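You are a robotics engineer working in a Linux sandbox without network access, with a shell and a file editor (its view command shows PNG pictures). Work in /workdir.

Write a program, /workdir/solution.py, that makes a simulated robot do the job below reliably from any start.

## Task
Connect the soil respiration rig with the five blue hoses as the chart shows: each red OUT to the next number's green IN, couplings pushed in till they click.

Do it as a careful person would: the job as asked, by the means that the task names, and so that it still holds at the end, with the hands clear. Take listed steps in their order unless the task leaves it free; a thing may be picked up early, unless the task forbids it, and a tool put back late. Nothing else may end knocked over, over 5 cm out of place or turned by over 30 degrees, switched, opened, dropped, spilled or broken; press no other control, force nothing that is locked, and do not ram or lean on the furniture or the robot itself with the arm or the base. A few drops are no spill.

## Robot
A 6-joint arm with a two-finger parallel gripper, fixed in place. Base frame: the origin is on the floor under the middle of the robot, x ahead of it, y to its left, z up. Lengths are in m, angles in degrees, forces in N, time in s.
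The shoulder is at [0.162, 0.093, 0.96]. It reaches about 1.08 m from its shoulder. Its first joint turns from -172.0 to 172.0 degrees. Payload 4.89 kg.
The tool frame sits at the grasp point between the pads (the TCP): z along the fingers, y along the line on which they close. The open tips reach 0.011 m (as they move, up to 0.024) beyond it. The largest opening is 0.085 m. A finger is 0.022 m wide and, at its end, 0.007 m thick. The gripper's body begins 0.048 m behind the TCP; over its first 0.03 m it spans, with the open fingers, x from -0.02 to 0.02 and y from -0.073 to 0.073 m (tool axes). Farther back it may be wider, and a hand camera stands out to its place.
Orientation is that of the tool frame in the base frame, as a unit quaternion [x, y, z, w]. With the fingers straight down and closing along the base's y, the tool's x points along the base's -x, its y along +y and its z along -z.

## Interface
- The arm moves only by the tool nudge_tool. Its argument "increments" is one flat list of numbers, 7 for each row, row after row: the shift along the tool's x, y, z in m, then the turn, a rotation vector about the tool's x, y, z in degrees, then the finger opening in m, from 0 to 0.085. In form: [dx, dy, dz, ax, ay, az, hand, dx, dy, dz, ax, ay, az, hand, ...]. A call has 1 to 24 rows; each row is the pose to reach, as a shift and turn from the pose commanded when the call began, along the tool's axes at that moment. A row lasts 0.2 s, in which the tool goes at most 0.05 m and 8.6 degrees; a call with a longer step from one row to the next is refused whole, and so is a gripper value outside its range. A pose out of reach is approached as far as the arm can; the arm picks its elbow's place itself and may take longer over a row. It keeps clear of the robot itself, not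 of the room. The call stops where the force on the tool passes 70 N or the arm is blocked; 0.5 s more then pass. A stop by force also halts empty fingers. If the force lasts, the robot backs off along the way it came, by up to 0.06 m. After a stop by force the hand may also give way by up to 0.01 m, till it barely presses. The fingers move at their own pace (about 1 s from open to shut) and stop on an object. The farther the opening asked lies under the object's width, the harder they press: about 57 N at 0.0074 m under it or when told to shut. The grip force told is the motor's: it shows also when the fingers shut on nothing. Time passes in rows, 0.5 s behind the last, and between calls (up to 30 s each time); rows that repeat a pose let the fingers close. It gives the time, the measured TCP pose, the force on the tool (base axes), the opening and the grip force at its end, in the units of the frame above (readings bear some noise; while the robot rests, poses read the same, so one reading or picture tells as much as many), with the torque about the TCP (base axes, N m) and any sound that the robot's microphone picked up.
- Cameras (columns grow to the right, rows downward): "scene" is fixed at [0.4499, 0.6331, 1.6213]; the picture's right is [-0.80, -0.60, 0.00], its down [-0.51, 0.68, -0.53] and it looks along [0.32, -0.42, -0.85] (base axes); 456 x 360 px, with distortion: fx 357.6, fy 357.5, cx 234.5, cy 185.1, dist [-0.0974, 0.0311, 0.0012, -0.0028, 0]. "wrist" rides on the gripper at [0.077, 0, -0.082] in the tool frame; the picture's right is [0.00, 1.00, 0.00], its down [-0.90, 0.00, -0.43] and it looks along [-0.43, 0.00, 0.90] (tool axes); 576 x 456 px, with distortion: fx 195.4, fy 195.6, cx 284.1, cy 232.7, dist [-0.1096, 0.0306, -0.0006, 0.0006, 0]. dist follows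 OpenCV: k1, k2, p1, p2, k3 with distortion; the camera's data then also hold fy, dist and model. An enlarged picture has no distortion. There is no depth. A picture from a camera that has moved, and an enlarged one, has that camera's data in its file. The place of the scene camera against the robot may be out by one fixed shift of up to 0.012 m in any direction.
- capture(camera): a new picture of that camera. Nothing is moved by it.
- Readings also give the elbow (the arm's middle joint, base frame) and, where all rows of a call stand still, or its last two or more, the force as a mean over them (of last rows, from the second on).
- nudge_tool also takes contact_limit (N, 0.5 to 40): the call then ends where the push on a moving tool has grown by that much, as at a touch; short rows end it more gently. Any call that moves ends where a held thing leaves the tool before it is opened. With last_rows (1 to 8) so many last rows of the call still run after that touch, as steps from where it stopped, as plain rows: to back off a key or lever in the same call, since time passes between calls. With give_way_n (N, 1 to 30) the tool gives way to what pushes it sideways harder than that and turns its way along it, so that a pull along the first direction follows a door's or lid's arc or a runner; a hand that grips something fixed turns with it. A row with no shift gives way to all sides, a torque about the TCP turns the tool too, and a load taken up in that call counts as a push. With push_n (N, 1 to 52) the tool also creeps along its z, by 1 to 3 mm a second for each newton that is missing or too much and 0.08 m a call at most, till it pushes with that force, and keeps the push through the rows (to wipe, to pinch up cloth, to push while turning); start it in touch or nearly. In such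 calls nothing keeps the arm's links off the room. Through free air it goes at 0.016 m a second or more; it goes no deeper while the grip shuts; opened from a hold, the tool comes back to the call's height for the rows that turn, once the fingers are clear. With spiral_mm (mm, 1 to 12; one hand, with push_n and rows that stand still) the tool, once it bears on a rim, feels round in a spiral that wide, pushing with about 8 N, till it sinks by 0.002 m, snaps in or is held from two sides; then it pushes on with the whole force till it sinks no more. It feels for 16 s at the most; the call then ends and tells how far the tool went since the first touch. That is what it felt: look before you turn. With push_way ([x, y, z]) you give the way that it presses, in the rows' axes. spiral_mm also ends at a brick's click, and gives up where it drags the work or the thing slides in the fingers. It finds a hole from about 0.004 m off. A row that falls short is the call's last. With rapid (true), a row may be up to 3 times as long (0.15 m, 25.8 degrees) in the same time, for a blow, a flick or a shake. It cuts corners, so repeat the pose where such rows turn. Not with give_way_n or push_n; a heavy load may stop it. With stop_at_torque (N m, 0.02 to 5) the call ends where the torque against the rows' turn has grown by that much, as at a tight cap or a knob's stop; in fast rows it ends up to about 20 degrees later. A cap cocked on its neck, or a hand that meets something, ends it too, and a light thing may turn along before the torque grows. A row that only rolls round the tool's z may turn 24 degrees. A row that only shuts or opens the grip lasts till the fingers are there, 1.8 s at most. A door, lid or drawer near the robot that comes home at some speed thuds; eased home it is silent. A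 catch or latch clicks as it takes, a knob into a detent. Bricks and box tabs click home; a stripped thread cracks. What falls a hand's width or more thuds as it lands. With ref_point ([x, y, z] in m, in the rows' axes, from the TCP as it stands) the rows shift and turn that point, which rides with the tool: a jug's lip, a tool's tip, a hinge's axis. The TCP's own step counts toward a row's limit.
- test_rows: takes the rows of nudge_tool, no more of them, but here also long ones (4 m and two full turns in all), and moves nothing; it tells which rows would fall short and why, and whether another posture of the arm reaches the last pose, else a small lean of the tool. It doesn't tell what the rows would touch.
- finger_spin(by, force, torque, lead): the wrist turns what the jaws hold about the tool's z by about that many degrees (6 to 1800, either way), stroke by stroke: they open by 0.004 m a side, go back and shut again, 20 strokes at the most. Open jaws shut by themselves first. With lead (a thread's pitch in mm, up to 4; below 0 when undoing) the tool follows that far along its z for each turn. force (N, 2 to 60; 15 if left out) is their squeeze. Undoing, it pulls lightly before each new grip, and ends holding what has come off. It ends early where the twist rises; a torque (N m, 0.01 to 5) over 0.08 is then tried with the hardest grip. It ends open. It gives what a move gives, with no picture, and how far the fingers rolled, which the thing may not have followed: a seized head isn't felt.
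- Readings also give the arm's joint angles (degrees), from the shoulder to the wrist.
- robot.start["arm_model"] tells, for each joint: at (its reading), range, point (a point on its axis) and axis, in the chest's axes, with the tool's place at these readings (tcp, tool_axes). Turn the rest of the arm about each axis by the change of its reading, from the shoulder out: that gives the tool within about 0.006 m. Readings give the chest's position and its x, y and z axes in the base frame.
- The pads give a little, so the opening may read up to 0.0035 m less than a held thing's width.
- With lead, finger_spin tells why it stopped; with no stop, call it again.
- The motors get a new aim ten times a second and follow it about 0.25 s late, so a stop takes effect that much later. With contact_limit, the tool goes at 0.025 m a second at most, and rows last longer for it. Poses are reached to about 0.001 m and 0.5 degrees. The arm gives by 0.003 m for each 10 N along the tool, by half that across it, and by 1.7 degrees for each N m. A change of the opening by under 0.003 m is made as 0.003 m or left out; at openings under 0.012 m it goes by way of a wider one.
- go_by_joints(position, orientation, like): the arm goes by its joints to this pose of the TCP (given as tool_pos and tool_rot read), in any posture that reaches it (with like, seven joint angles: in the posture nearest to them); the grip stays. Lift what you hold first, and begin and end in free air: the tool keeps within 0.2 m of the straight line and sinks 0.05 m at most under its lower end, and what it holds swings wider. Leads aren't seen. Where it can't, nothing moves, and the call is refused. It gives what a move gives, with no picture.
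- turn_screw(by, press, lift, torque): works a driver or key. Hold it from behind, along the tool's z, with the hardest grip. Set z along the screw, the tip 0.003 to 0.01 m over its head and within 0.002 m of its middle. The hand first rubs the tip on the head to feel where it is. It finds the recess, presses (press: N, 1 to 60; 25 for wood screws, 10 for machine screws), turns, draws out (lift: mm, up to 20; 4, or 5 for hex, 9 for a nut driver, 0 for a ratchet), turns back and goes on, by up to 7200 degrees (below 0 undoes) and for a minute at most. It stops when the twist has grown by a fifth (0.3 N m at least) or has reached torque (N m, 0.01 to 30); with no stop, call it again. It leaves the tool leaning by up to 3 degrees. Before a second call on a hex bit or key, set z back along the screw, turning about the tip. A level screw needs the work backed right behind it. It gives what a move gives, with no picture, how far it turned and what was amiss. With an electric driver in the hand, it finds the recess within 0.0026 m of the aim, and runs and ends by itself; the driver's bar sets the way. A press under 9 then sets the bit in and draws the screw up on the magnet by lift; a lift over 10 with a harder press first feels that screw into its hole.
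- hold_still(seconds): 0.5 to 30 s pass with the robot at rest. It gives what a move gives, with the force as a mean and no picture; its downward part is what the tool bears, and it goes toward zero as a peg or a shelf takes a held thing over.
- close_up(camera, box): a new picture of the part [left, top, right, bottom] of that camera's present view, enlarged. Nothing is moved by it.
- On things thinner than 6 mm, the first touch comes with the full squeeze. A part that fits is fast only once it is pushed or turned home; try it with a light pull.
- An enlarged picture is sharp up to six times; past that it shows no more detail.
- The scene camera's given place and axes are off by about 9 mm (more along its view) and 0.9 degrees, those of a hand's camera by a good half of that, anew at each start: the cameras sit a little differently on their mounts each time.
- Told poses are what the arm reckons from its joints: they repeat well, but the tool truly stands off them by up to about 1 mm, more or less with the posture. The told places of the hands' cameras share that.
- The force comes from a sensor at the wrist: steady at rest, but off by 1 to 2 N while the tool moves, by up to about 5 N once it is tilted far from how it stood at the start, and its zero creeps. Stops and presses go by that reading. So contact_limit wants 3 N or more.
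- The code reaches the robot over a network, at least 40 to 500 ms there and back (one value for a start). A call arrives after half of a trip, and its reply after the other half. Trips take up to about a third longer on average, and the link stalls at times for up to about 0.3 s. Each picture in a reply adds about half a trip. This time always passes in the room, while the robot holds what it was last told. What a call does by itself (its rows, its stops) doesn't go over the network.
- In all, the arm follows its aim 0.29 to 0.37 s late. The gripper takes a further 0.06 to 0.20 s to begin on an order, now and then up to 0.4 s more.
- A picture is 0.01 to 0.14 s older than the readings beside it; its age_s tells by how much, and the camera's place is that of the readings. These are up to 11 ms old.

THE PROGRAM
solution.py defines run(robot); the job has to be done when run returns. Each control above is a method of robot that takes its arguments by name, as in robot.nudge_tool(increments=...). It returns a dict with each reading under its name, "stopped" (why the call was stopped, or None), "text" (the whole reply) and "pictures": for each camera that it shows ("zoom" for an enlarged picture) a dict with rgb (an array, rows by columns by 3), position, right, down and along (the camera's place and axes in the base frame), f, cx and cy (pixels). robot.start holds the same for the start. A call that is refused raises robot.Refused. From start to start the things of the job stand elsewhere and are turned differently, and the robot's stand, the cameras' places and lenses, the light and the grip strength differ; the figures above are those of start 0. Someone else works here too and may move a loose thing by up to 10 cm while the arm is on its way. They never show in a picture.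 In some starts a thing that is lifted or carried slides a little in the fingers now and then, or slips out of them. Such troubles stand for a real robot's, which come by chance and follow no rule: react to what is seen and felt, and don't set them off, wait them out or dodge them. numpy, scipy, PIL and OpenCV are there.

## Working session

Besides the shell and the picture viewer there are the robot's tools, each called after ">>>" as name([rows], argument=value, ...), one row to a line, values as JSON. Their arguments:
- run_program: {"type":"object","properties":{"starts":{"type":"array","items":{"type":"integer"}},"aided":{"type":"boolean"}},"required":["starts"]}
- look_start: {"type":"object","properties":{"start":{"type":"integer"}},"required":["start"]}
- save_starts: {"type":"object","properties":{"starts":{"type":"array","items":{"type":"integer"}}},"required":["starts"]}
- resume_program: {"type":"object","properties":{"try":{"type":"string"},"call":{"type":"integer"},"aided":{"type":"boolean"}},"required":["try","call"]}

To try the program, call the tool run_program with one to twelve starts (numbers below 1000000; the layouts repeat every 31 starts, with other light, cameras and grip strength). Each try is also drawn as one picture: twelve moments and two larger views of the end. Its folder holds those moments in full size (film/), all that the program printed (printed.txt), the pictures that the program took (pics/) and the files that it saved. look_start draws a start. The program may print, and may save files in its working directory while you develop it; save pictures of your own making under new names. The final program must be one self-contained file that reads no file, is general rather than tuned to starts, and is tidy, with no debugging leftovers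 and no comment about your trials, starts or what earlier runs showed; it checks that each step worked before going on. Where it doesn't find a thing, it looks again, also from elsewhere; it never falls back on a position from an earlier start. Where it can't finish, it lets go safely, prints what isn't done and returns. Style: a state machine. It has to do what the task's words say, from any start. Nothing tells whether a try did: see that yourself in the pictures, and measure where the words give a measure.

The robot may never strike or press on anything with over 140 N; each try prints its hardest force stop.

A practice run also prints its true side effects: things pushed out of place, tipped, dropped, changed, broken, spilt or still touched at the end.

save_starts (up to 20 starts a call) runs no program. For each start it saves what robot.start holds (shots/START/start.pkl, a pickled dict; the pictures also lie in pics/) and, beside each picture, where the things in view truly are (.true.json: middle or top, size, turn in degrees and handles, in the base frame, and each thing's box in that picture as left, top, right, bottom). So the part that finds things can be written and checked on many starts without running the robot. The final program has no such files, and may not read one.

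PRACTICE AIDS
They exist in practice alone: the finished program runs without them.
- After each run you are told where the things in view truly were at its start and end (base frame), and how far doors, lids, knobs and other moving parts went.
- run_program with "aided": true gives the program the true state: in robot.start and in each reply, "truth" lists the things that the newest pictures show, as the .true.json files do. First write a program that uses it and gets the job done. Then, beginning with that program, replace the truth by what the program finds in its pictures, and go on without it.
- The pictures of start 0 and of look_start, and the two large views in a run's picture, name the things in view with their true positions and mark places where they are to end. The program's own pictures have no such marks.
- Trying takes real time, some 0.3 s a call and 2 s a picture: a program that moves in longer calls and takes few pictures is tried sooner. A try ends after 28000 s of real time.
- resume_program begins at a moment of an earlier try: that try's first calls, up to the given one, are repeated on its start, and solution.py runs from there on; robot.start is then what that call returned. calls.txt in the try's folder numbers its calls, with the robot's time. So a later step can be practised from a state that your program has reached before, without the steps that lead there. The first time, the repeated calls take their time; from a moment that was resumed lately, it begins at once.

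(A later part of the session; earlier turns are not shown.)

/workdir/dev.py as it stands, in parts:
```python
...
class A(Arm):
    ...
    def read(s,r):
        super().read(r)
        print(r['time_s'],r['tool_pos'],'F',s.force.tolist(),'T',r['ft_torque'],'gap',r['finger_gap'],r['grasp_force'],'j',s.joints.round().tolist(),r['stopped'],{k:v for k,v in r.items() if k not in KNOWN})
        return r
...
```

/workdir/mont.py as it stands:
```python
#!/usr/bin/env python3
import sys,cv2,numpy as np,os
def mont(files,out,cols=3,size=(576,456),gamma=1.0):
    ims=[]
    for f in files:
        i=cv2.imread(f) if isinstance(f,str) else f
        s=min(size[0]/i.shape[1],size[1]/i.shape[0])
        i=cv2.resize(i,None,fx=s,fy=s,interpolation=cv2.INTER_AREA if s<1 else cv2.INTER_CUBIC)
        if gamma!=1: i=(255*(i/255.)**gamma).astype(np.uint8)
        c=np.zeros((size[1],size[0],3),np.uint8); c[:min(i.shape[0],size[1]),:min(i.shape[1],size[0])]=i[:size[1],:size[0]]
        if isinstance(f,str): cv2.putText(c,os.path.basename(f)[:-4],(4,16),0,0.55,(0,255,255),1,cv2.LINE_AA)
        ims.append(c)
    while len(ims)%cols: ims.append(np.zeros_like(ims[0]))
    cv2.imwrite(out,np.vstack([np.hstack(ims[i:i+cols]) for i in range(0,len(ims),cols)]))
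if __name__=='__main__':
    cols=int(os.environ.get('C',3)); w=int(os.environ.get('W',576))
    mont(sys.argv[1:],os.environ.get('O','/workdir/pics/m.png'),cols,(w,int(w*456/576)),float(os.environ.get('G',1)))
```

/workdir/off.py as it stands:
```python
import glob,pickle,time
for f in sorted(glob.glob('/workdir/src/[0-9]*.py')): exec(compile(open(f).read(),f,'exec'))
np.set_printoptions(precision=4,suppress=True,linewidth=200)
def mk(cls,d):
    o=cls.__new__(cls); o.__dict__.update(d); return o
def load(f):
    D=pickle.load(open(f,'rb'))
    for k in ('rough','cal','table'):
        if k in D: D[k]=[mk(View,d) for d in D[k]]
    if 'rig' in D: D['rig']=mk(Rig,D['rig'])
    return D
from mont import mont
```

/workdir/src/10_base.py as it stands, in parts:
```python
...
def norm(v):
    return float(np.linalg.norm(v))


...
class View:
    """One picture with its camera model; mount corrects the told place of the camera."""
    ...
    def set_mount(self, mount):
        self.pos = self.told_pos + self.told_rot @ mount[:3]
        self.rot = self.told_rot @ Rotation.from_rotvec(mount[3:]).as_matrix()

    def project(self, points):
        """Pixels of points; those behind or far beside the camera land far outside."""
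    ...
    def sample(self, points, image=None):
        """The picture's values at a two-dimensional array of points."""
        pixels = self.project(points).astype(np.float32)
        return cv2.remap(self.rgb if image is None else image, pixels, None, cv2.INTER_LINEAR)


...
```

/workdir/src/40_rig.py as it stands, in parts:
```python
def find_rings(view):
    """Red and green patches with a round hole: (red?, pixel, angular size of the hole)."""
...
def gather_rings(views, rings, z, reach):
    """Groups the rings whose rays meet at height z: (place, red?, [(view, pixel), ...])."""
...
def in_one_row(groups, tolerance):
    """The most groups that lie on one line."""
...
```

>>> run_program(starts=[1,2,3,5,6,7,8,12,13,14,17,19], aided=true)

```text
start 1: the program ran to its end; ended at 54 s after 40 calls; force stops 0; side effects: none; picture: runs/010_start1/film.png
truly, at the start (base frame, m): air hose middle [0.631, 0.332, 0.744]; hose coupling middle [0.691, 0.418, 0.748], turned -55.0 degrees; hose coupling middle [0.732, 0.359, 0.748], turned -55.0 degrees; air hose middle [0.699, 0.304, 0.746]; hose coupling middle [0.803, 0.3, 0.748], turned -112.0 degrees; hose coupling middle [0.78, 0.238, 0.748], turned -109.0 degrees; air hose middle [0.69, 0.08, 0.744]; hose coupling middle [0.781, 0.132, 0.748], turned -80.0 degrees; hose coupling middle [0.794, 0.061, 0.748], turned -80.0 degrees; air hose middle [0.632, -0.033, 0.744]; hose coupling middle [0.726, 0.013, 0.748], turned -84.0 degrees; hose coupling middle [0.734, -0.058, 0.748], turned -84.0 degrees; air hose middle [0.653, -0.175, 0.744]; hose coupling middle [0.758, -0.17, 0.748], turned -107.0 degrees; hose coupling middle [0.737, -0.239, 0.748], turned -107.0 degrees
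truly, at the end (base frame, m): air hose middle [0.631, 0.332, 0.744]; hose coupling middle [0.691, 0.418, 0.748], turned -55.0 degrees; hose coupling middle [0.732, 0.359, 0.748], turned -55.0 degrees; air hose middle [0.699, 0.304, 0.746]; hose coupling middle [0.803, 0.3, 0.748], turned -112.0 degrees; hose coupling middle [0.78, 0.238, 0.748], turned -109.0 degrees; air hose middle [0.69, 0.08, 0.744]; hose coupling middle [0.781, 0.132, 0.748], turned -80.0 degrees; hose coupling middle [0.794, 0.061, 0.748], turned -80.0 degrees; air hose middle [0.632, -0.033, 0.744]; hose coupling middle [0.726, 0.013, 0.748], turned -84.0 degrees; hose coupling middle [0.734, -0.058, 0.748], turned -84.0 degrees; air hose middle [0.653, -0.175, 0.744]; hose coupling middle [0.758, -0.17, 0.748], turned -107.0 degrees; hose coupling middle [0.737, -0.239, 0.748], turned -107.0 degrees
4
[-0.0018  0.0018 -0.0101 -0.0044  0.0049  0.0014] 6.067435502237299e-05 [[ 0.9113 -0.0967  0.8467]
 [ 0.9117  0.3749  0.8467]] 9
SETBACK the ports seen do not make up the six stations

start 2: the program ran to its end; ended at 32 s after 40 calls; force stops 0; side effects: none; picture: runs/010_start2/film.png
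truly, at the start (base frame, m): air hose middle [0.545, 0.447, 0.744]; hose coupling middle [0.644, 0.481, 0.748], turned -91.0 degrees; hose coupling middle [0.644, 0.409, 0.748], turned -91.0 degrees; air hose middle [0.582, 0.272, 0.744]; hose coupling middle [0.678, 0.314, 0.748], turned -87.0 degrees; hose coupling middle [0.682, 0.242, 0.748], turned -87.0 degrees; air hose middle [0.544, 0.162, 0.744]; hose coupling middle [0.647, 0.179, 0.748], turned -100.0 degrees; hose coupling middle [0.634, 0.108, 0.748], turned -100.0 degrees; air hose middle [0.556, -0.004, 0.748]; hose coupling middle [0.647, 0.02, 0.748], turned -85.0 degrees; hose coupling middle [0.652, -0.052, 0.749], turned -86.0 degrees; air hose middle [0.464, -0.015, 0.746]; hose coupling middle [0.564, 0.014, 0.749], turned -94.0 degrees; hose coupling middle [0.562, -0.058, 0.748], turned -95.0 degrees
truly, at the end (base frame, m): air hose middle [0.545, 0.447, 0.744]; hose coupling middle [0.644, 0.481, 0.748], turned -91.0 degrees; hose coupling middle [0.644, 0.409, 0.748], turned -91.0 degrees; air hose middle [0.582, 0.272, 0.744]; hose coupling middle [0.678, 0.314, 0.748], turned -87.0 degrees; hose coupling middle [0.682, 0.242, 0.748], turned -87.0 degrees; air hose middle [0.544, 0.162, 0.744]; hose coupling middle [0.647, 0.179, 0.748], turned -100.0 degrees; hose coupling middle [0.634, 0.108, 0.748], turned -100.0 degrees; air hose middle [0.556, -0.004, 0.748]; hose coupling middle [0.647, 0.02, 0.748], turned -85.0 degrees; hose coupling middle [0.652, -0.052, 0.749], turned -86.0 degrees; air hose middle [0.464, -0.015, 0.746]; hose coupling middle [0.564, 0.014, 0.749], turned -94.0 degrees; hose coupling middle [0.562, -0.058, 0.748], turned -95.0 degrees
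9
[-0.0001 -0.0001 -0.0046  0.0028 -0.0008 -0.0006] 6.044591285486159e-05 [[ 0.7612 -0.1262  0.8476]
 [ 0.7613  0.4242  0.8476]] 10

start 3: the program ran to its end; ended at 55 s after 40 calls; force stops 0; side effects: none; picture: runs/010_start3/film.png
truly, at the start (base frame, m): air hose middle [0.536, 0.449, 0.744]; hose coupling middle [0.633, 0.49, 0.748], turned -87.0 degrees; hose coupling middle [0.637, 0.418, 0.748], turned -87.0 degrees; air hose middle [0.536, 0.276, 0.744]; hose coupling middle [0.639, 0.296, 0.748], turned -99.0 degrees; hose coupling middle [0.628, 0.225, 0.748], turned -99.0 degrees; air hose middle [0.532, 0.099, 0.747]; hose coupling middle [0.621, 0.157, 0.748], turned -76.0 degrees; hose coupling middle [0.634, 0.09, 0.748], turned -74.0 degrees; air hose middle [0.549, 0.023, 0.747]; hose coupling middle [0.645, -0.001, 0.749], turned -124.0 degrees; hose coupling middle [0.626, -0.047, 0.748], turned -114.0 degrees; air hose middle [0.564, -0.151, 0.744]; hose coupling middle [0.661, -0.112, 0.748], turned -88.0 degrees; hose coupling middle [0.663, -0.184, 0.748], turned -88.0 degrees
truly, at the end (base frame, m): air hose middle [0.536, 0.449, 0.744]; hose coupling middle [0.633, 0.49, 0.748], turned -87.0 degrees; hose coupling middle [0.637, 0.418, 0.748], turned -87.0 degrees; air hose middle [0.536, 0.276, 0.744]; hose coupling middle [0.639, 0.296, 0.748], turned -99.0 degrees; hose coupling middle [0.628, 0.225, 0.748], turned -99.0 degrees; air hose middle [0.532, 0.099, 0.747]; hose coupling middle [0.621, 0.157, 0.748], turned -76.0 degrees; hose coupling middle [0.634, 0.09, 0.748], turned -74.0 degrees; air hose middle [0.549, 0.023, 0.747]; hose coupling middle [0.645, -0.001, 0.749], turned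 -124.0 degrees; hose coupling middle [0.626, -0.047, 0.748], turned -114.0 degrees; air hose middle [0.564, -0.151, 0.744]; hose coupling middle [0.661, -0.112, 0.748], turned -88.0 degrees; hose coupling middle [0.663, -0.184, 0.748], turned -88.0 degrees
9
[ 0.0008 -0.0012 -0.0022  0.0037 -0.0043  0.0026] 4.8716099135324426e-05 [[ 0.76   -0.1241  0.8477]
 [ 0.7604  0.4264  0.8469]] 10

start 5: the program ran to its end; ended at 40 s after 40 calls; force stops 0; side effects: none; picture: runs/010_start5/film.png
truly, at the start (base frame, m): air hose middle [0.631, 0.523, 0.744]; hose coupling middle [0.713, 0.588, 0.748], turned -72.0 degrees; hose coupling middle [0.736, 0.52, 0.748], turned -72.0 degrees; air hose middle [0.573, 0.356, 0.747]; hose coupling middle [0.67, 0.397, 0.749], turned -87.0 degrees; hose coupling middle [0.673, 0.317, 0.748], turned -92.0 degrees; air hose middle [0.652, 0.396, 0.744]; hose coupling middle [0.747, 0.439, 0.748], turned -86.0 degrees; hose coupling middle [0.753, 0.367, 0.748], turned -86.0 degrees; air hose middle [0.653, 0.167, 0.744]; hose coupling middle [0.757, 0.181, 0.748], turned -102.0 degrees; hose coupling middle [0.742, 0.111, 0.748], turned -102.0 degrees; air hose middle [0.591, 0.012, 0.744]; hose coupling middle [0.689, 0.05, 0.748], turned -89.0 degrees; hose coupling middle [0.691, -0.022, 0.748], turned -89.0 degrees
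truly, at the end (base frame, m): air hose middle [0.631, 0.523, 0.744]; hose coupling middle [0.713, 0.588, 0.748], turned -72.0 degrees; hose coupling middle [0.736, 0.52, 0.748], turned -72.0 degrees; air hose middle [0.573, 0.356, 0.747]; hose coupling middle [0.67, 0.397, 0.749], turned -87.0 degrees; hose coupling middle [0.673, 0.317, 0.748], turned -92.0 degrees; air hose middle [0.652, 0.396, 0.744]; hose coupling middle [0.747, 0.439, 0.748], turned -86.0 degrees; hose coupling middle [0.753, 0.367, 0.748], turned -86.0 degrees; air hose middle [0.653, 0.167, 0.744]; hose coupling middle [0.757, 0.181, 0.748], turned -102.0 degrees; hose coupling middle [0.742, 0.111, 0.748], turned -102.0 degrees; air hose middle [0.591, 0.012, 0.744]; hose coupling middle [0.689, 0.05, 0.748], turned -89.0 degrees; hose coupling middle [0.691, -0.022, 0.748], turned -89.0 degrees
7
[-0.0017 -0.0016 -0.0007 -0.006   0.0062  0.0006] 8.462850035096613e-05 [[0.8579 0.0257 0.8463]
 [0.8592 0.5756 0.8461]] 10

start 6: the program ran to its end; ended at 49 s after 40 calls; force stops 0; side effects: none; picture: runs/010_start6/film.png
truly, at the start (base frame, m): air hose middle [0.583, 0.662, 0.744]; hose coupling middle [0.687, 0.654, 0.748], turned -115.0 degrees; hose coupling middle [0.658, 0.588, 0.748], turned -114.0 degrees; air hose middle [0.595, 0.396, 0.744]; hose coupling middle [0.67, 0.469, 0.748], turned -66.0 degrees; hose coupling middle [0.7, 0.403, 0.748], turned -66.0 degrees; air hose middle [0.607, 0.235, 0.744]; hose coupling middle [0.693, 0.294, 0.748], turned -75.0 degrees; hose coupling middle [0.709, 0.234, 0.748], turned -69.0 degrees; air hose middle [0.591, 0.059, 0.75]; hose coupling middle [0.676, 0.1, 0.749], turned 131.0 degrees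; hose coupling middle [0.683, 0.075, 0.749], turned 84.0 degrees; air hose middle [0.625, 0.01, 0.744]; hose coupling middle [0.73, 0.013, 0.748], turned -108.0 degrees; hose coupling middle [0.707, -0.056, 0.748], turned -108.0 degrees
truly, at the end (base frame, m): air hose middle [0.583, 0.662, 0.744]; hose coupling middle [0.687, 0.654, 0.748], turned -115.0 degrees; hose coupling middle [0.658, 0.588, 0.748], turned -114.0 degrees; air hose middle [0.595, 0.396, 0.744]; hose coupling middle [0.67, 0.469, 0.748], turned -66.0 degrees; hose coupling middle [0.7, 0.403, 0.748], turned -66.0 degrees; air hose middle [0.607, 0.235, 0.744]; hose coupling middle [0.693, 0.294, 0.748], turned -75.0 degrees; hose coupling middle [0.709, 0.234, 0.748], turned -69.0 degrees; air hose middle [0.591, 0.059, 0.75]; hose coupling middle [0.676, 0.1, 0.749], turned 131.0 degrees; hose coupling middle [0.683, 0.075, 0.749], turned 84.0 degrees; air hose middle [0.625, 0.01, 0.744]; hose coupling middle [0.73, 0.013, 0.748], turned -108.0 degrees; hose coupling middle [0.707, -0.056, 0.748], turned -108.0 degrees
8
[ 0.0048 -0.0028  0.0058  0.0133 -0.018  -0.0013] 8.441694332676735e-05 [[0.81   0.024  0.848 ]
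 [0.8099 0.5742 0.8476]] 10

start 7: the program ran to its end; ended at 40 s after 40 calls; force stops 0; side effects: none; picture: runs/010_start7/film.png
truly, at the start (base frame, m): air hose middle [0.633, 0.571, 0.744]; hose coupling middle [0.738, 0.572, 0.748], turned -109.0 degrees; hose coupling middle [0.715, 0.504, 0.748], turned -109.0 degrees; air hose middle [0.632, 0.366, 0.744]; hose coupling middle [0.734, 0.39, 0.748], turned -97.0 degrees; hose coupling middle [0.726, 0.319, 0.748], turned -96.0 degrees; air hose middle [0.611, 0.151, 0.744]; hose coupling middle [0.704, 0.2, 0.748], turned -83.0 degrees; hose coupling middle [0.714, 0.128, 0.748], turned -82.0 degrees; air hose middle [0.564, 0.089, 0.747]; hose coupling middle [0.653, 0.051, 0.749], turned -133.0 degrees; hose coupling middle [0.638, 0.018, 0.748], turned -116.0 degrees; air hose middle [0.6, -0.131, 0.744]; hose coupling middle [0.687, -0.073, 0.748], turned -76.0 degrees; hose coupling middle [0.705, -0.143, 0.748], turned -76.0 degrees
truly, at the end (base frame, m): air hose middle [0.633, 0.571, 0.744]; hose coupling middle [0.738, 0.572, 0.748], turned -109.0 degrees; hose coupling middle [0.715, 0.504, 0.748], turned -109.0 degrees; air hose middle [0.632, 0.366, 0.744]; hose coupling middle [0.734, 0.39, 0.748], turned -97.0 degrees; hose coupling middle [0.726, 0.319, 0.748], turned -96.0 degrees; air hose middle [0.611, 0.151, 0.744]; hose coupling middle [0.704, 0.2, 0.748], turned -83.0 degrees; hose coupling middle [0.714, 0.128, 0.748], turned -82.0 degrees; air hose middle [0.564, 0.089, 0.747]; hose coupling middle [0.653, 0.051, 0.749], turned -133.0 degrees; hose coupling middle [0.638, 0.018, 0.748], turned -116.0 degrees; air hose middle [0.6, -0.131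, 0.744]; hose coupling middle [0.687, -0.073, 0.748], turned -76.0 degrees; hose coupling middle [0.705, -0.143, 0.748], turned -76.0 degrees
7
[ 0.0061  0.0021  0.0154  0.0028 -0.0093  0.0003] 4.631907075062601e-05 [[ 0.8105 -0.0768  0.8457]
 [ 0.8111  0.4728  0.8465]] 10

start 8: the program ran to its end; ended at 42 s after 40 calls; force stops 0; side effects: none; picture: runs/010_start8/film.png
truly, at the start (base frame, m): air hose middle [0.566, 0.605, 0.744]; hose coupling middle [0.67, 0.622, 0.748], turned -101.0 degrees; hose coupling middle [0.656, 0.551, 0.748], turned -101.0 degrees; air hose middle [0.556, 0.453, 0.744]; hose coupling middle [0.659, 0.435, 0.748], turned -120.0 degrees; hose coupling middle [0.623, 0.373, 0.748], turned -120.0 degrees; air hose middle [0.601, 0.345, 0.747]; hose coupling middle [0.697, 0.375, 0.748], turned -89.0 degrees; hose coupling middle [0.698, 0.303, 0.749], turned -88.0 degrees; air hose middle [0.594, 0.152, 0.744]; hose coupling middle [0.68, 0.211, 0.748], turned -76.0 degrees; hose coupling middle [0.698, 0.141, 0.748], turned -76.0 degrees; air hose middle [0.533, -0.014, 0.744]; hose coupling middle [0.609, 0.058, 0.748], turned -67.0 degrees; hose coupling middle [0.638, -0.008, 0.748], turned -67.0 degrees
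truly, at the end (base frame, m): air hose middle [0.566, 0.605, 0.744]; hose coupling middle [0.67, 0.622, 0.748], turned -101.0 degrees; hose coupling middle [0.656, 0.551, 0.748], turned -101.0 degrees; air hose middle [0.556, 0.453, 0.744]; hose coupling middle [0.659, 0.435, 0.748], turned -120.0 degrees; hose coupling middle [0.623, 0.373, 0.748], turned -120.0 degrees; air hose middle [0.601, 0.345, 0.747]; hose coupling middle [0.697, 0.375, 0.748], turned -89.0 degrees; hose coupling middle [0.698, 0.303, 0.749], turned -88.0 degrees; air hose middle [0.594, 0.152, 0.744]; hose coupling middle [0.68, 0.211, 0.748], turned -76.0 degrees; hose coupling middle [0.698, 0.141, 0.748], turned -76.0 degrees; air hose middle [0.533, -0.014, 0.744]; hose coupling middle [0.609, 0.058, 0.748], turned -67.0 degrees; hose coupling middle [0.638, -0.008, 0.748], turned -67.0 degrees; soil respiration rig middle [0.83, 0.3, 0.793], turned -90.0 degrees
8
[-0.0024  0.0001  0.0068 -0.0013 -0.0044  0.0063] 5.831904972003724e-05 [[0.8118 0.0258 0.8468]
 [0.8115 0.498  0.8469]] 9
SETBACK the ports seen do not make up the six stations

start 12: the program ran to its end; ended at 44 s after 40 calls; force stops 0; side effects: none; picture: runs/010_start12/film.png
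truly, at the start (base frame, m): air hose middle [0.524, 0.517, 0.744]; hose coupling middle [0.627, 0.496, 0.748], turned -121.0 degrees; hose coupling middle [0.589, 0.434, 0.748], turned -121.0 degrees; air hose middle [0.466, 0.22, 0.747]; hose coupling middle [0.554, 0.278, 0.748], turned -76.0 degrees; hose coupling middle [0.568, 0.211, 0.749], turned -75.0 degrees; air hose middle [0.545, 0.193, 0.744]; hose coupling middle [0.647, 0.218, 0.748], turned -96.0 degrees; hose coupling middle [0.64, 0.147, 0.748], turned -96.0 degrees; air hose middle [0.534, 0.101, 0.744]; hose coupling middle [0.638, 0.091, 0.748], turned -115.0 degrees; hose coupling middle [0.608, 0.026, 0.748], turned -115.0 degrees; air hose middle [0.493, -0.041, 0.744]; hose coupling middle [0.598, -0.041, 0.748], turned -110.0 degrees; hose coupling middle [0.573, -0.109, 0.748], turned -110.0 degrees; soil respiration rig middle [0.78, 0.2, 0.793], turned -90.0 degrees
truly, at the end (base frame, m): air hose middle [0.524, 0.517, 0.744]; hose coupling middle [0.627, 0.496, 0.748], turned -121.0 degrees; hose coupling middle [0.589, 0.434, 0.748], turned -121.0 degrees; air hose middle [0.466, 0.22, 0.747]; hose coupling middle [0.554, 0.278, 0.748], turned -76.0 degrees; hose coupling middle [0.568, 0.211, 0.749], turned -75.0 degrees; air hose middle [0.545, 0.193, 0.744]; hose coupling middle [0.647, 0.218, 0.748], turned -96.0 degrees; hose coupling middle [0.64, 0.147, 0.748], turned -96.0 degrees; air hose middle [0.534, 0.101, 0.744]; hose coupling middle [0.638, 0.091, 0.748], turned -115.0 degrees; hose coupling middle [0.608, 0.026, 0.748], turned -115.0 degrees; air hose middle [0.493, -0.041, 0.744]; hose coupling middle [0.598, -0.041, 0.748], turned -110.0 degrees; hose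 coupling middle [0.573, -0.109, 0.748], turned -110.0 degrees
9
[ 0.0033  0.0008  0.0084  0.0103  0.0031 -0.0014] 3.695232308243578e-05 [[ 0.7613 -0.0754  0.8472]
 [ 0.7614  0.4744  0.8468]] 10

start 13: the program ran to its end; ended at 59 s after 40 calls; force stops 0; side effects: none; picture: runs/010_start13/film.png
truly, at the start (base frame, m): air hose middle [0.687, 0.494, 0.744]; hose coupling middle [0.791, 0.484, 0.748], turned -116.0 degrees; hose coupling middle [0.76, 0.419, 0.748], turned -116.0 degrees; air hose middle [0.67, 0.266, 0.747]; hose coupling middle [0.763, 0.301, 0.748], turned -87.0 degrees; hose coupling middle [0.768, 0.27, 0.749], turned -70.0 degrees; air hose middle [0.695, 0.185, 0.744]; hose coupling middle [0.795, 0.154, 0.748], turned -127.0 degrees; hose coupling middle [0.752, 0.097, 0.748], turned -127.0 degrees; air hose middle [0.712, 0.028, 0.744]; hose coupling middle [0.817, 0.019, 0.748], turned -115.0 degrees; hose coupling middle [0.786, -0.047, 0.748], turned -115.0 degrees; air hose middle [0.621, -0.164, 0.744]; hose coupling middle [0.688, -0.084, 0.748], turned -60.0 degrees; hose coupling middle [0.725, -0.146, 0.748], turned -60.0 degrees
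truly, at the end (base frame, m): air hose middle [0.687, 0.494, 0.744]; hose coupling middle [0.791, 0.484, 0.748], turned -116.0 degrees; hose coupling middle [0.76, 0.419, 0.748], turned -116.0 degrees; air hose middle [0.67, 0.266, 0.747]; hose coupling middle [0.763, 0.301, 0.748], turned -87.0 degrees; hose coupling middle [0.768, 0.27, 0.749], turned -70.0 degrees; air hose middle [0.695, 0.185, 0.744]; hose coupling middle [0.795, 0.154, 0.748], turned -127.0 degrees; hose coupling middle [0.752, 0.097, 0.748], turned -127.0 degrees; air hose middle [0.712, 0.028, 0.744]; hose coupling middle [0.817, 0.019, 0.748], turned -115.0 degrees; hose coupling middle [0.786, -0.047, 0.748], turned -115.0 degrees; air hose middle [0.621, -0.164, 0.744]; hose coupling middle [0.688, -0.084, 0.748], turned -60.0 degrees; hose coupling middle [0.725, -0.146, 0.748], turned -60.0 degrees
7
[ 0.0025 -0.0034 -0.0021  0.0077  0.0086 -0.0037] 5.672317547470261e-05 [[ 0.9112 -0.1241  0.8468]
 [ 0.911   0.4256  0.8471]] 10

start 14: the program ran to its end; ended at 33 s after 40 calls; force stops 0; side effects: none; picture: runs/010_start14/film.png
truly, at the start (base frame, m): air hose middle [0.527, 0.347, 0.744]; hose coupling middle [0.63, 0.367, 0.748], turned -99.0 degrees; hose coupling middle [0.618, 0.296, 0.748], turned -99.0 degrees; air hose middle [0.528, 0.21, 0.744]; hose coupling middle [0.633, 0.215, 0.748], turned -107.0 degrees; hose coupling middle [0.612, 0.147, 0.748], turned -106.0 degrees; air hose middle [0.595, 0.123, 0.744]; hose coupling middle [0.691, 0.165, 0.748], turned -86.0 degrees; hose coupling middle [0.695, 0.094, 0.748], turned -86.0 degrees; air hose middle [0.617, 0.014, 0.744]; hose coupling middle [0.714, 0.053, 0.748], turned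 -88.0 degrees; hose coupling middle [0.717, -0.019, 0.748], turned -88.0 degrees; air hose middle [0.525, -0.082, 0.744]; hose coupling middle [0.629, -0.07, 0.748], turned -103.0 degrees; hose coupling middle [0.613, -0.14, 0.748], turned -103.0 degrees; soil respiration rig middle [0.83, 0.15, 0.793], turned -90.0 degrees
truly, at the end (base frame, m): air hose middle [0.527, 0.347, 0.744]; hose coupling middle [0.63, 0.367, 0.748], turned -99.0 degrees; hose coupling middle [0.618, 0.296, 0.748], turned -99.0 degrees; air hose middle [0.528, 0.21, 0.744]; hose coupling middle [0.633, 0.215, 0.748], turned -107.0 degrees; hose coupling middle [0.612, 0.147, 0.748], turned -106.0 degrees; air hose middle [0.595, 0.123, 0.744]; hose coupling middle [0.691, 0.165, 0.748], turned -86.0 degrees; hose coupling middle [0.695, 0.094, 0.748], turned -86.0 degrees; air hose middle [0.617, 0.014, 0.744]; hose coupling middle [0.714, 0.053, 0.748], turned -88.0 degrees; hose coupling middle [0.717, -0.019, 0.748], turned -88.0 degrees; air hose middle [0.525, -0.082, 0.744]; hose coupling middle [0.629, -0.07, 0.748], turned -103.0 degrees; hose coupling middle [0.613, -0.14, 0.748], turned -103.0 degrees
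4
[ 0.0032 -0.0039 -0.0091 -0.0083  0.0033 -0.01  ] 7.927253222067691e-05 [[ 0.8092 -0.0493  0.8461]
 [ 0.8102  0.422   0.8455]] 9
SETBACK the ports seen do not make up the six stations

start 17: the program ran to its end; ended at 36 s after 40 calls; force stops 0; side effects: none; picture: runs/010_start17/film.png
truly, at the start (base frame, m): air hose middle [0.649, 0.495, 0.744]; hose coupling middle [0.729, 0.561, 0.748], turned -69.0 degrees; hose coupling middle [0.747, 0.51, 0.748], turned -61.0 degrees; air hose middle [0.724, 0.438, 0.749]; hose coupling middle [0.798, 0.363, 0.748], turned -154.0 degrees; hose coupling middle [0.737, 0.336, 0.748], turned -151.0 degrees; air hose middle [0.681, 0.299, 0.744]; hose coupling middle [0.781, 0.268, 0.748], turned -128.0 degrees; hose coupling middle [0.737, 0.211, 0.748], turned -127.0 degrees; air hose middle [0.652, 0.114, 0.744]; hose coupling middle [0.748, 0.159, 0.748], turned -95.0 degrees; hose coupling middle [0.741, 0.087, 0.748], turned -95.0 degrees; air hose middle [0.543, 0.067, 0.743]; hose coupling middle [0.643, 0.098, 0.748], turned -93.0 degrees; hose coupling middle [0.64, 0.026, 0.748], turned -93.0 degrees
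truly, at the end (base frame, m): air hose middle [0.649, 0.495, 0.744]; hose coupling middle [0.729, 0.561, 0.748], turned -69.0 degrees; hose coupling middle [0.747, 0.51, 0.748], turned -61.0 degrees; air hose middle [0.724, 0.438, 0.749]; hose coupling middle [0.798, 0.363, 0.748], turned -154.0 degrees; hose coupling middle [0.737, 0.336, 0.748], turned -151.0 degrees; air hose middle [0.681, 0.299, 0.744]; hose coupling middle [0.781, 0.268, 0.748], turned -128.0 degrees; hose coupling middle [0.737, 0.211, 0.748], turned -127.0 degrees; air hose middle [0.652, 0.114, 0.744]; hose coupling middle [0.748, 0.159, 0.748], turned -95.0 degrees; hose coupling middle [0.741, 0.087, 0.748], turned -95.0 degrees; air hose middle [0.543, 0.067, 0.743]; hose coupling middle [0.643, 0.098, 0.748], turned -93.0 degrees; hose coupling middle [0.64, 0.026, 0.748], turned -93.0 degrees
8
[-0.     -0.006  -0.0066  0.0058  0.0054  0.001 ] 4.591730294690422e-05 [[ 0.8595 -0.0266  0.8464]
 [ 0.8595  0.5231  0.8467]] 10

start 19: the program ran to its end; ended at 39 s after 40 calls; force stops 0; side effects: none; picture: runs/010_start19/film.png
truly, at the start (base frame, m): air hose middle [0.687, 0.47, 0.744]; hose coupling middle [0.788, 0.445, 0.748], turned -124.0 degrees; hose coupling middle [0.748, 0.385, 0.748], turned -124.0 degrees; air hose middle [0.644, 0.223, 0.744]; hose coupling middle [0.736, 0.275, 0.748], turned -80.0 degrees; hose coupling middle [0.748, 0.204, 0.748], turned -80.0 degrees; air hose middle [0.686, 0.107, 0.744]; hose coupling middle [0.788, 0.132, 0.748], turned -96.0 degrees; hose coupling middle [0.78, 0.061, 0.748], turned -96.0 degrees; air hose middle [0.709, -0.055, 0.744]; hose coupling middle [0.806, -0.016, 0.748], turned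 -88.0 degrees; hose coupling middle [0.808, -0.088, 0.748], turned -88.0 degrees; air hose middle [0.604, -0.073, 0.744]; hose coupling middle [0.702, -0.038, 0.749], turned -91.0 degrees; hose coupling middle [0.702, -0.113, 0.748], turned -93.0 degrees
truly, at the end (base frame, m): air hose middle [0.687, 0.47, 0.744]; hose coupling middle [0.788, 0.445, 0.748], turned -124.0 degrees; hose coupling middle [0.748, 0.385, 0.748], turned -124.0 degrees; air hose middle [0.644, 0.223, 0.744]; hose coupling middle [0.736, 0.275, 0.748], turned -80.0 degrees; hose coupling middle [0.748, 0.204, 0.748], turned -80.0 degrees; air hose middle [0.686, 0.107, 0.744]; hose coupling middle [0.788, 0.132, 0.748], turned -96.0 degrees; hose coupling middle [0.78, 0.061, 0.748], turned -96.0 degrees; air hose middle [0.709, -0.055, 0.744]; hose coupling middle [0.806, -0.016, 0.748], turned -88.0 degrees; hose coupling middle [0.808, -0.088, 0.748], turned -88.0 degrees; air hose middle [0.604, -0.073, 0.744]; hose coupling middle [0.702, -0.038, 0.749], turned -91.0 degrees; hose coupling middle [0.702, -0.113, 0.748], turned -93.0 degrees
5
[ 0.003  -0.0009 -0.0129  0.0096  0.0011  0.0019] 3.680633552511912e-05 [[ 0.908  -0.1745  0.8472]
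 [ 0.9082  0.3751  0.8466]] 10
```

```bash
cd /workdir; cat > /tmp/c.py <<'E'
exec(open('/workdir/off.py').read())
ims=[]
for s in (2,3,5,6,7,12,13,17,19):
    D=load(f'/workdir/runs/010_start{s}/d.pkl')
    d=pickle.load(open(f'/workdir/shots/{s}/start.pkl','rb'))
    v=View(d['pictures']['wrist'],D['mount']); R=Rotation.from_quat(d['tool_rot']).as_matrix(); p=np.array(d['tool_pos'])
    if s in (2,3): print(R.T@(v.told_pos-p))
    row=[]
    for sg in (-1,1):
        x,z=np.meshgrid(np.arange(-0.02,0.02,0.0002),np.arange(0.022,-0.035,-0.0002))
        g=np.stack([x,np.full_like(x,sg*0.0425),z],-1)@R.T+p
        im=(255*(v.sample(g)/255)**0.5).astype(np.uint8)
        cv2.rectangle(im,(45,55),(155,243),(255,0,0),1)
        row.append(im)
    ims.append(np.hstack(row)[...,::-1])
mont(ims,'/workdir/pics/m.png',3,(400,286))
E
python3 /tmp/c.py
```

```text
[ 0.0763 -0.0011 -0.0814]
[ 0.077   0.0018 -0.0813]
```

View /workdir/pics/m.png

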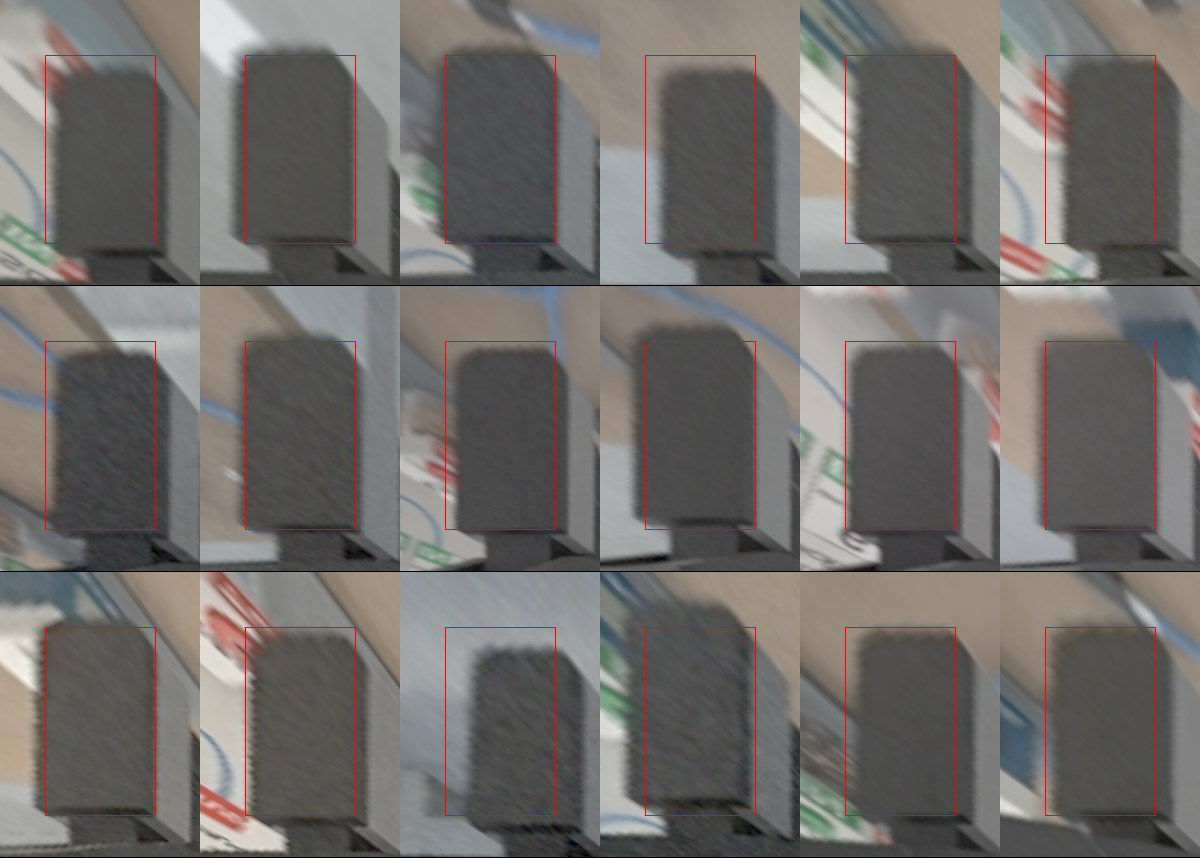

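```bash
cd /workdir; cat > /tmp/c.py <<'E'
exec(open('/workdir/off.py').read())
def cal(views,z,freef=False,prior=1):
    rings=[find_rings(v) for v in views]
    ports=in_one_row(gather_rings(views,rings,z,0.004),0.008)
    f0=[v.f.copy() for v in views]
    def mis(x):
        for v,f in zip(views,f0): v.set_mount(x[:6]); v.f=f*(1+x[6])
        e=[(v.project(p)-px)*norm(p-v.pos)/v.f for p,(_,_,seen) in zip(x[7:].reshape(-1,3),ports) for v,px in seen]
        return 1000*np.concatenate(e+[x[:3]*0.03*prior,x[3:6]*0.015*prior,[x[6]*(0.001 if freef else 100)]])
    r=least_squares(mis,np.concatenate([np.zeros(7)]+[p for p,_,_ in ports]),loss='soft_l1',f_scale=0.3,x_scale=0.001)
    C=np.linalg.inv(r.jac.T@r.jac)*0.1**2
    for v,f in zip(views,f0): v.f=f
    return r,np.sqrt(np.diag(C))
for s in (2,3,5,6,7,12,13,17,19):
    D=load(f'/workdir/runs/010_start{s}/d.pkl')
    for ff,pr in ((0,0.1),(1,0.1)):
        for v in D['cal']: v.set_mount(D['mount'])
        r,sd=cal(D['cal'],0.847,ff,pr); P=r.x[7:].reshape(-1,3)
        print(s,r.x[:7]*1000,P.mean(0),'rms %.3f'%np.std(r.fun))
print(sd[:10]*1000)
E
python3 /tmp/c.py
```

```text
2 [-0.1023 -0.1258 -4.6374  2.8124 -0.8293 -0.6236  0.    ] [0.7614 0.149  0.8474] rms 0.115
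2 [-0.1086 -0.4347 -7.1335  0.6588 -0.7812 -0.5807  8.5541] [0.7613 0.149  0.8478] rms 0.099
3 [ 0.7633 -1.2118 -2.1834  3.7521 -4.296   2.5728  0.    ] [0.7602 0.151  0.8472] rms 0.092
3 [ 0.6957 -1.3684 -4.3308  2.4107 -4.0184  2.7077  7.7458] [0.7602 0.151  0.8475] rms 0.078
5 [-1.6653 -1.5799 -0.7327 -6.1081  6.1633  0.585   0.    ] [0.8585 0.3005 0.8463] rms 0.135
5 [-1.6912 -1.6483 -2.008  -6.8178  6.333   0.5595  4.6139] [0.8585 0.3005 0.8465] rms 0.129
6 [  4.8489  -2.7623   5.87    13.5477 -18.025   -1.3148   0.    ] [0.8101 0.299  0.8476] rms 0.130
6 [  4.8732  -2.9236   2.5778  11.637  -17.8862  -1.2558  12.0076] [0.81  0.299 0.848] rms 0.102
7 [ 6.0638  2.093  15.3922  2.996  -9.3354  0.3236  0.    ] [0.8109 0.1981 0.8461] rms 0.075
7 [ 6.0434  2.1033 14.8074  2.8159 -9.2568  0.3612  2.3662] [0.8108 0.1981 0.8462] rms 0.073
12 [ 3.3372  0.9004  8.4083 10.5068  3.1347 -1.377   0.    ] [0.7614 0.1995 0.847 ] rms 0.074
12 [ 3.3284  0.8457  7.8073 10.0308  3.1644 -1.3554  2.1246] [0.7613 0.1995 0.8471] rms 0.073
13 [ 2.5229 -3.3906 -2.0685  7.7259  8.577  -3.696  -0.    ] [0.9111 0.1509 0.8469] rms 0.085
13 [ 2.5227 -3.3645 -1.8325  7.9171  8.5784 -3.6859 -0.8295] [0.9111 0.1509 0.8468] rms 0.085
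17 [-0.0061 -6.0073 -6.6378  5.7863  5.3983  0.9983 -0.    ] [0.8596 0.2483 0.8464] rms 0.069
17 [ 0.0085 -5.9755 -6.0307  6.1127  5.329   0.9994 -2.2137] [0.8596 0.2483 0.8463] rms 0.068
19 [  3.0295  -0.9372 -12.9274   9.6562   1.0831   1.9488  -0.    ] [0.9082 0.1001 0.8468] rms 0.059
19 [  3.0194  -0.8576 -12.1234  10.2606   1.0898   2.0091  -2.7186] [0.9082 0.1001 0.8467] rms 0.055
[0.0751 0.1651 0.4035 0.6615 0.2196 0.1557 1.3225 0.0562 0.0465 0.0919]
```

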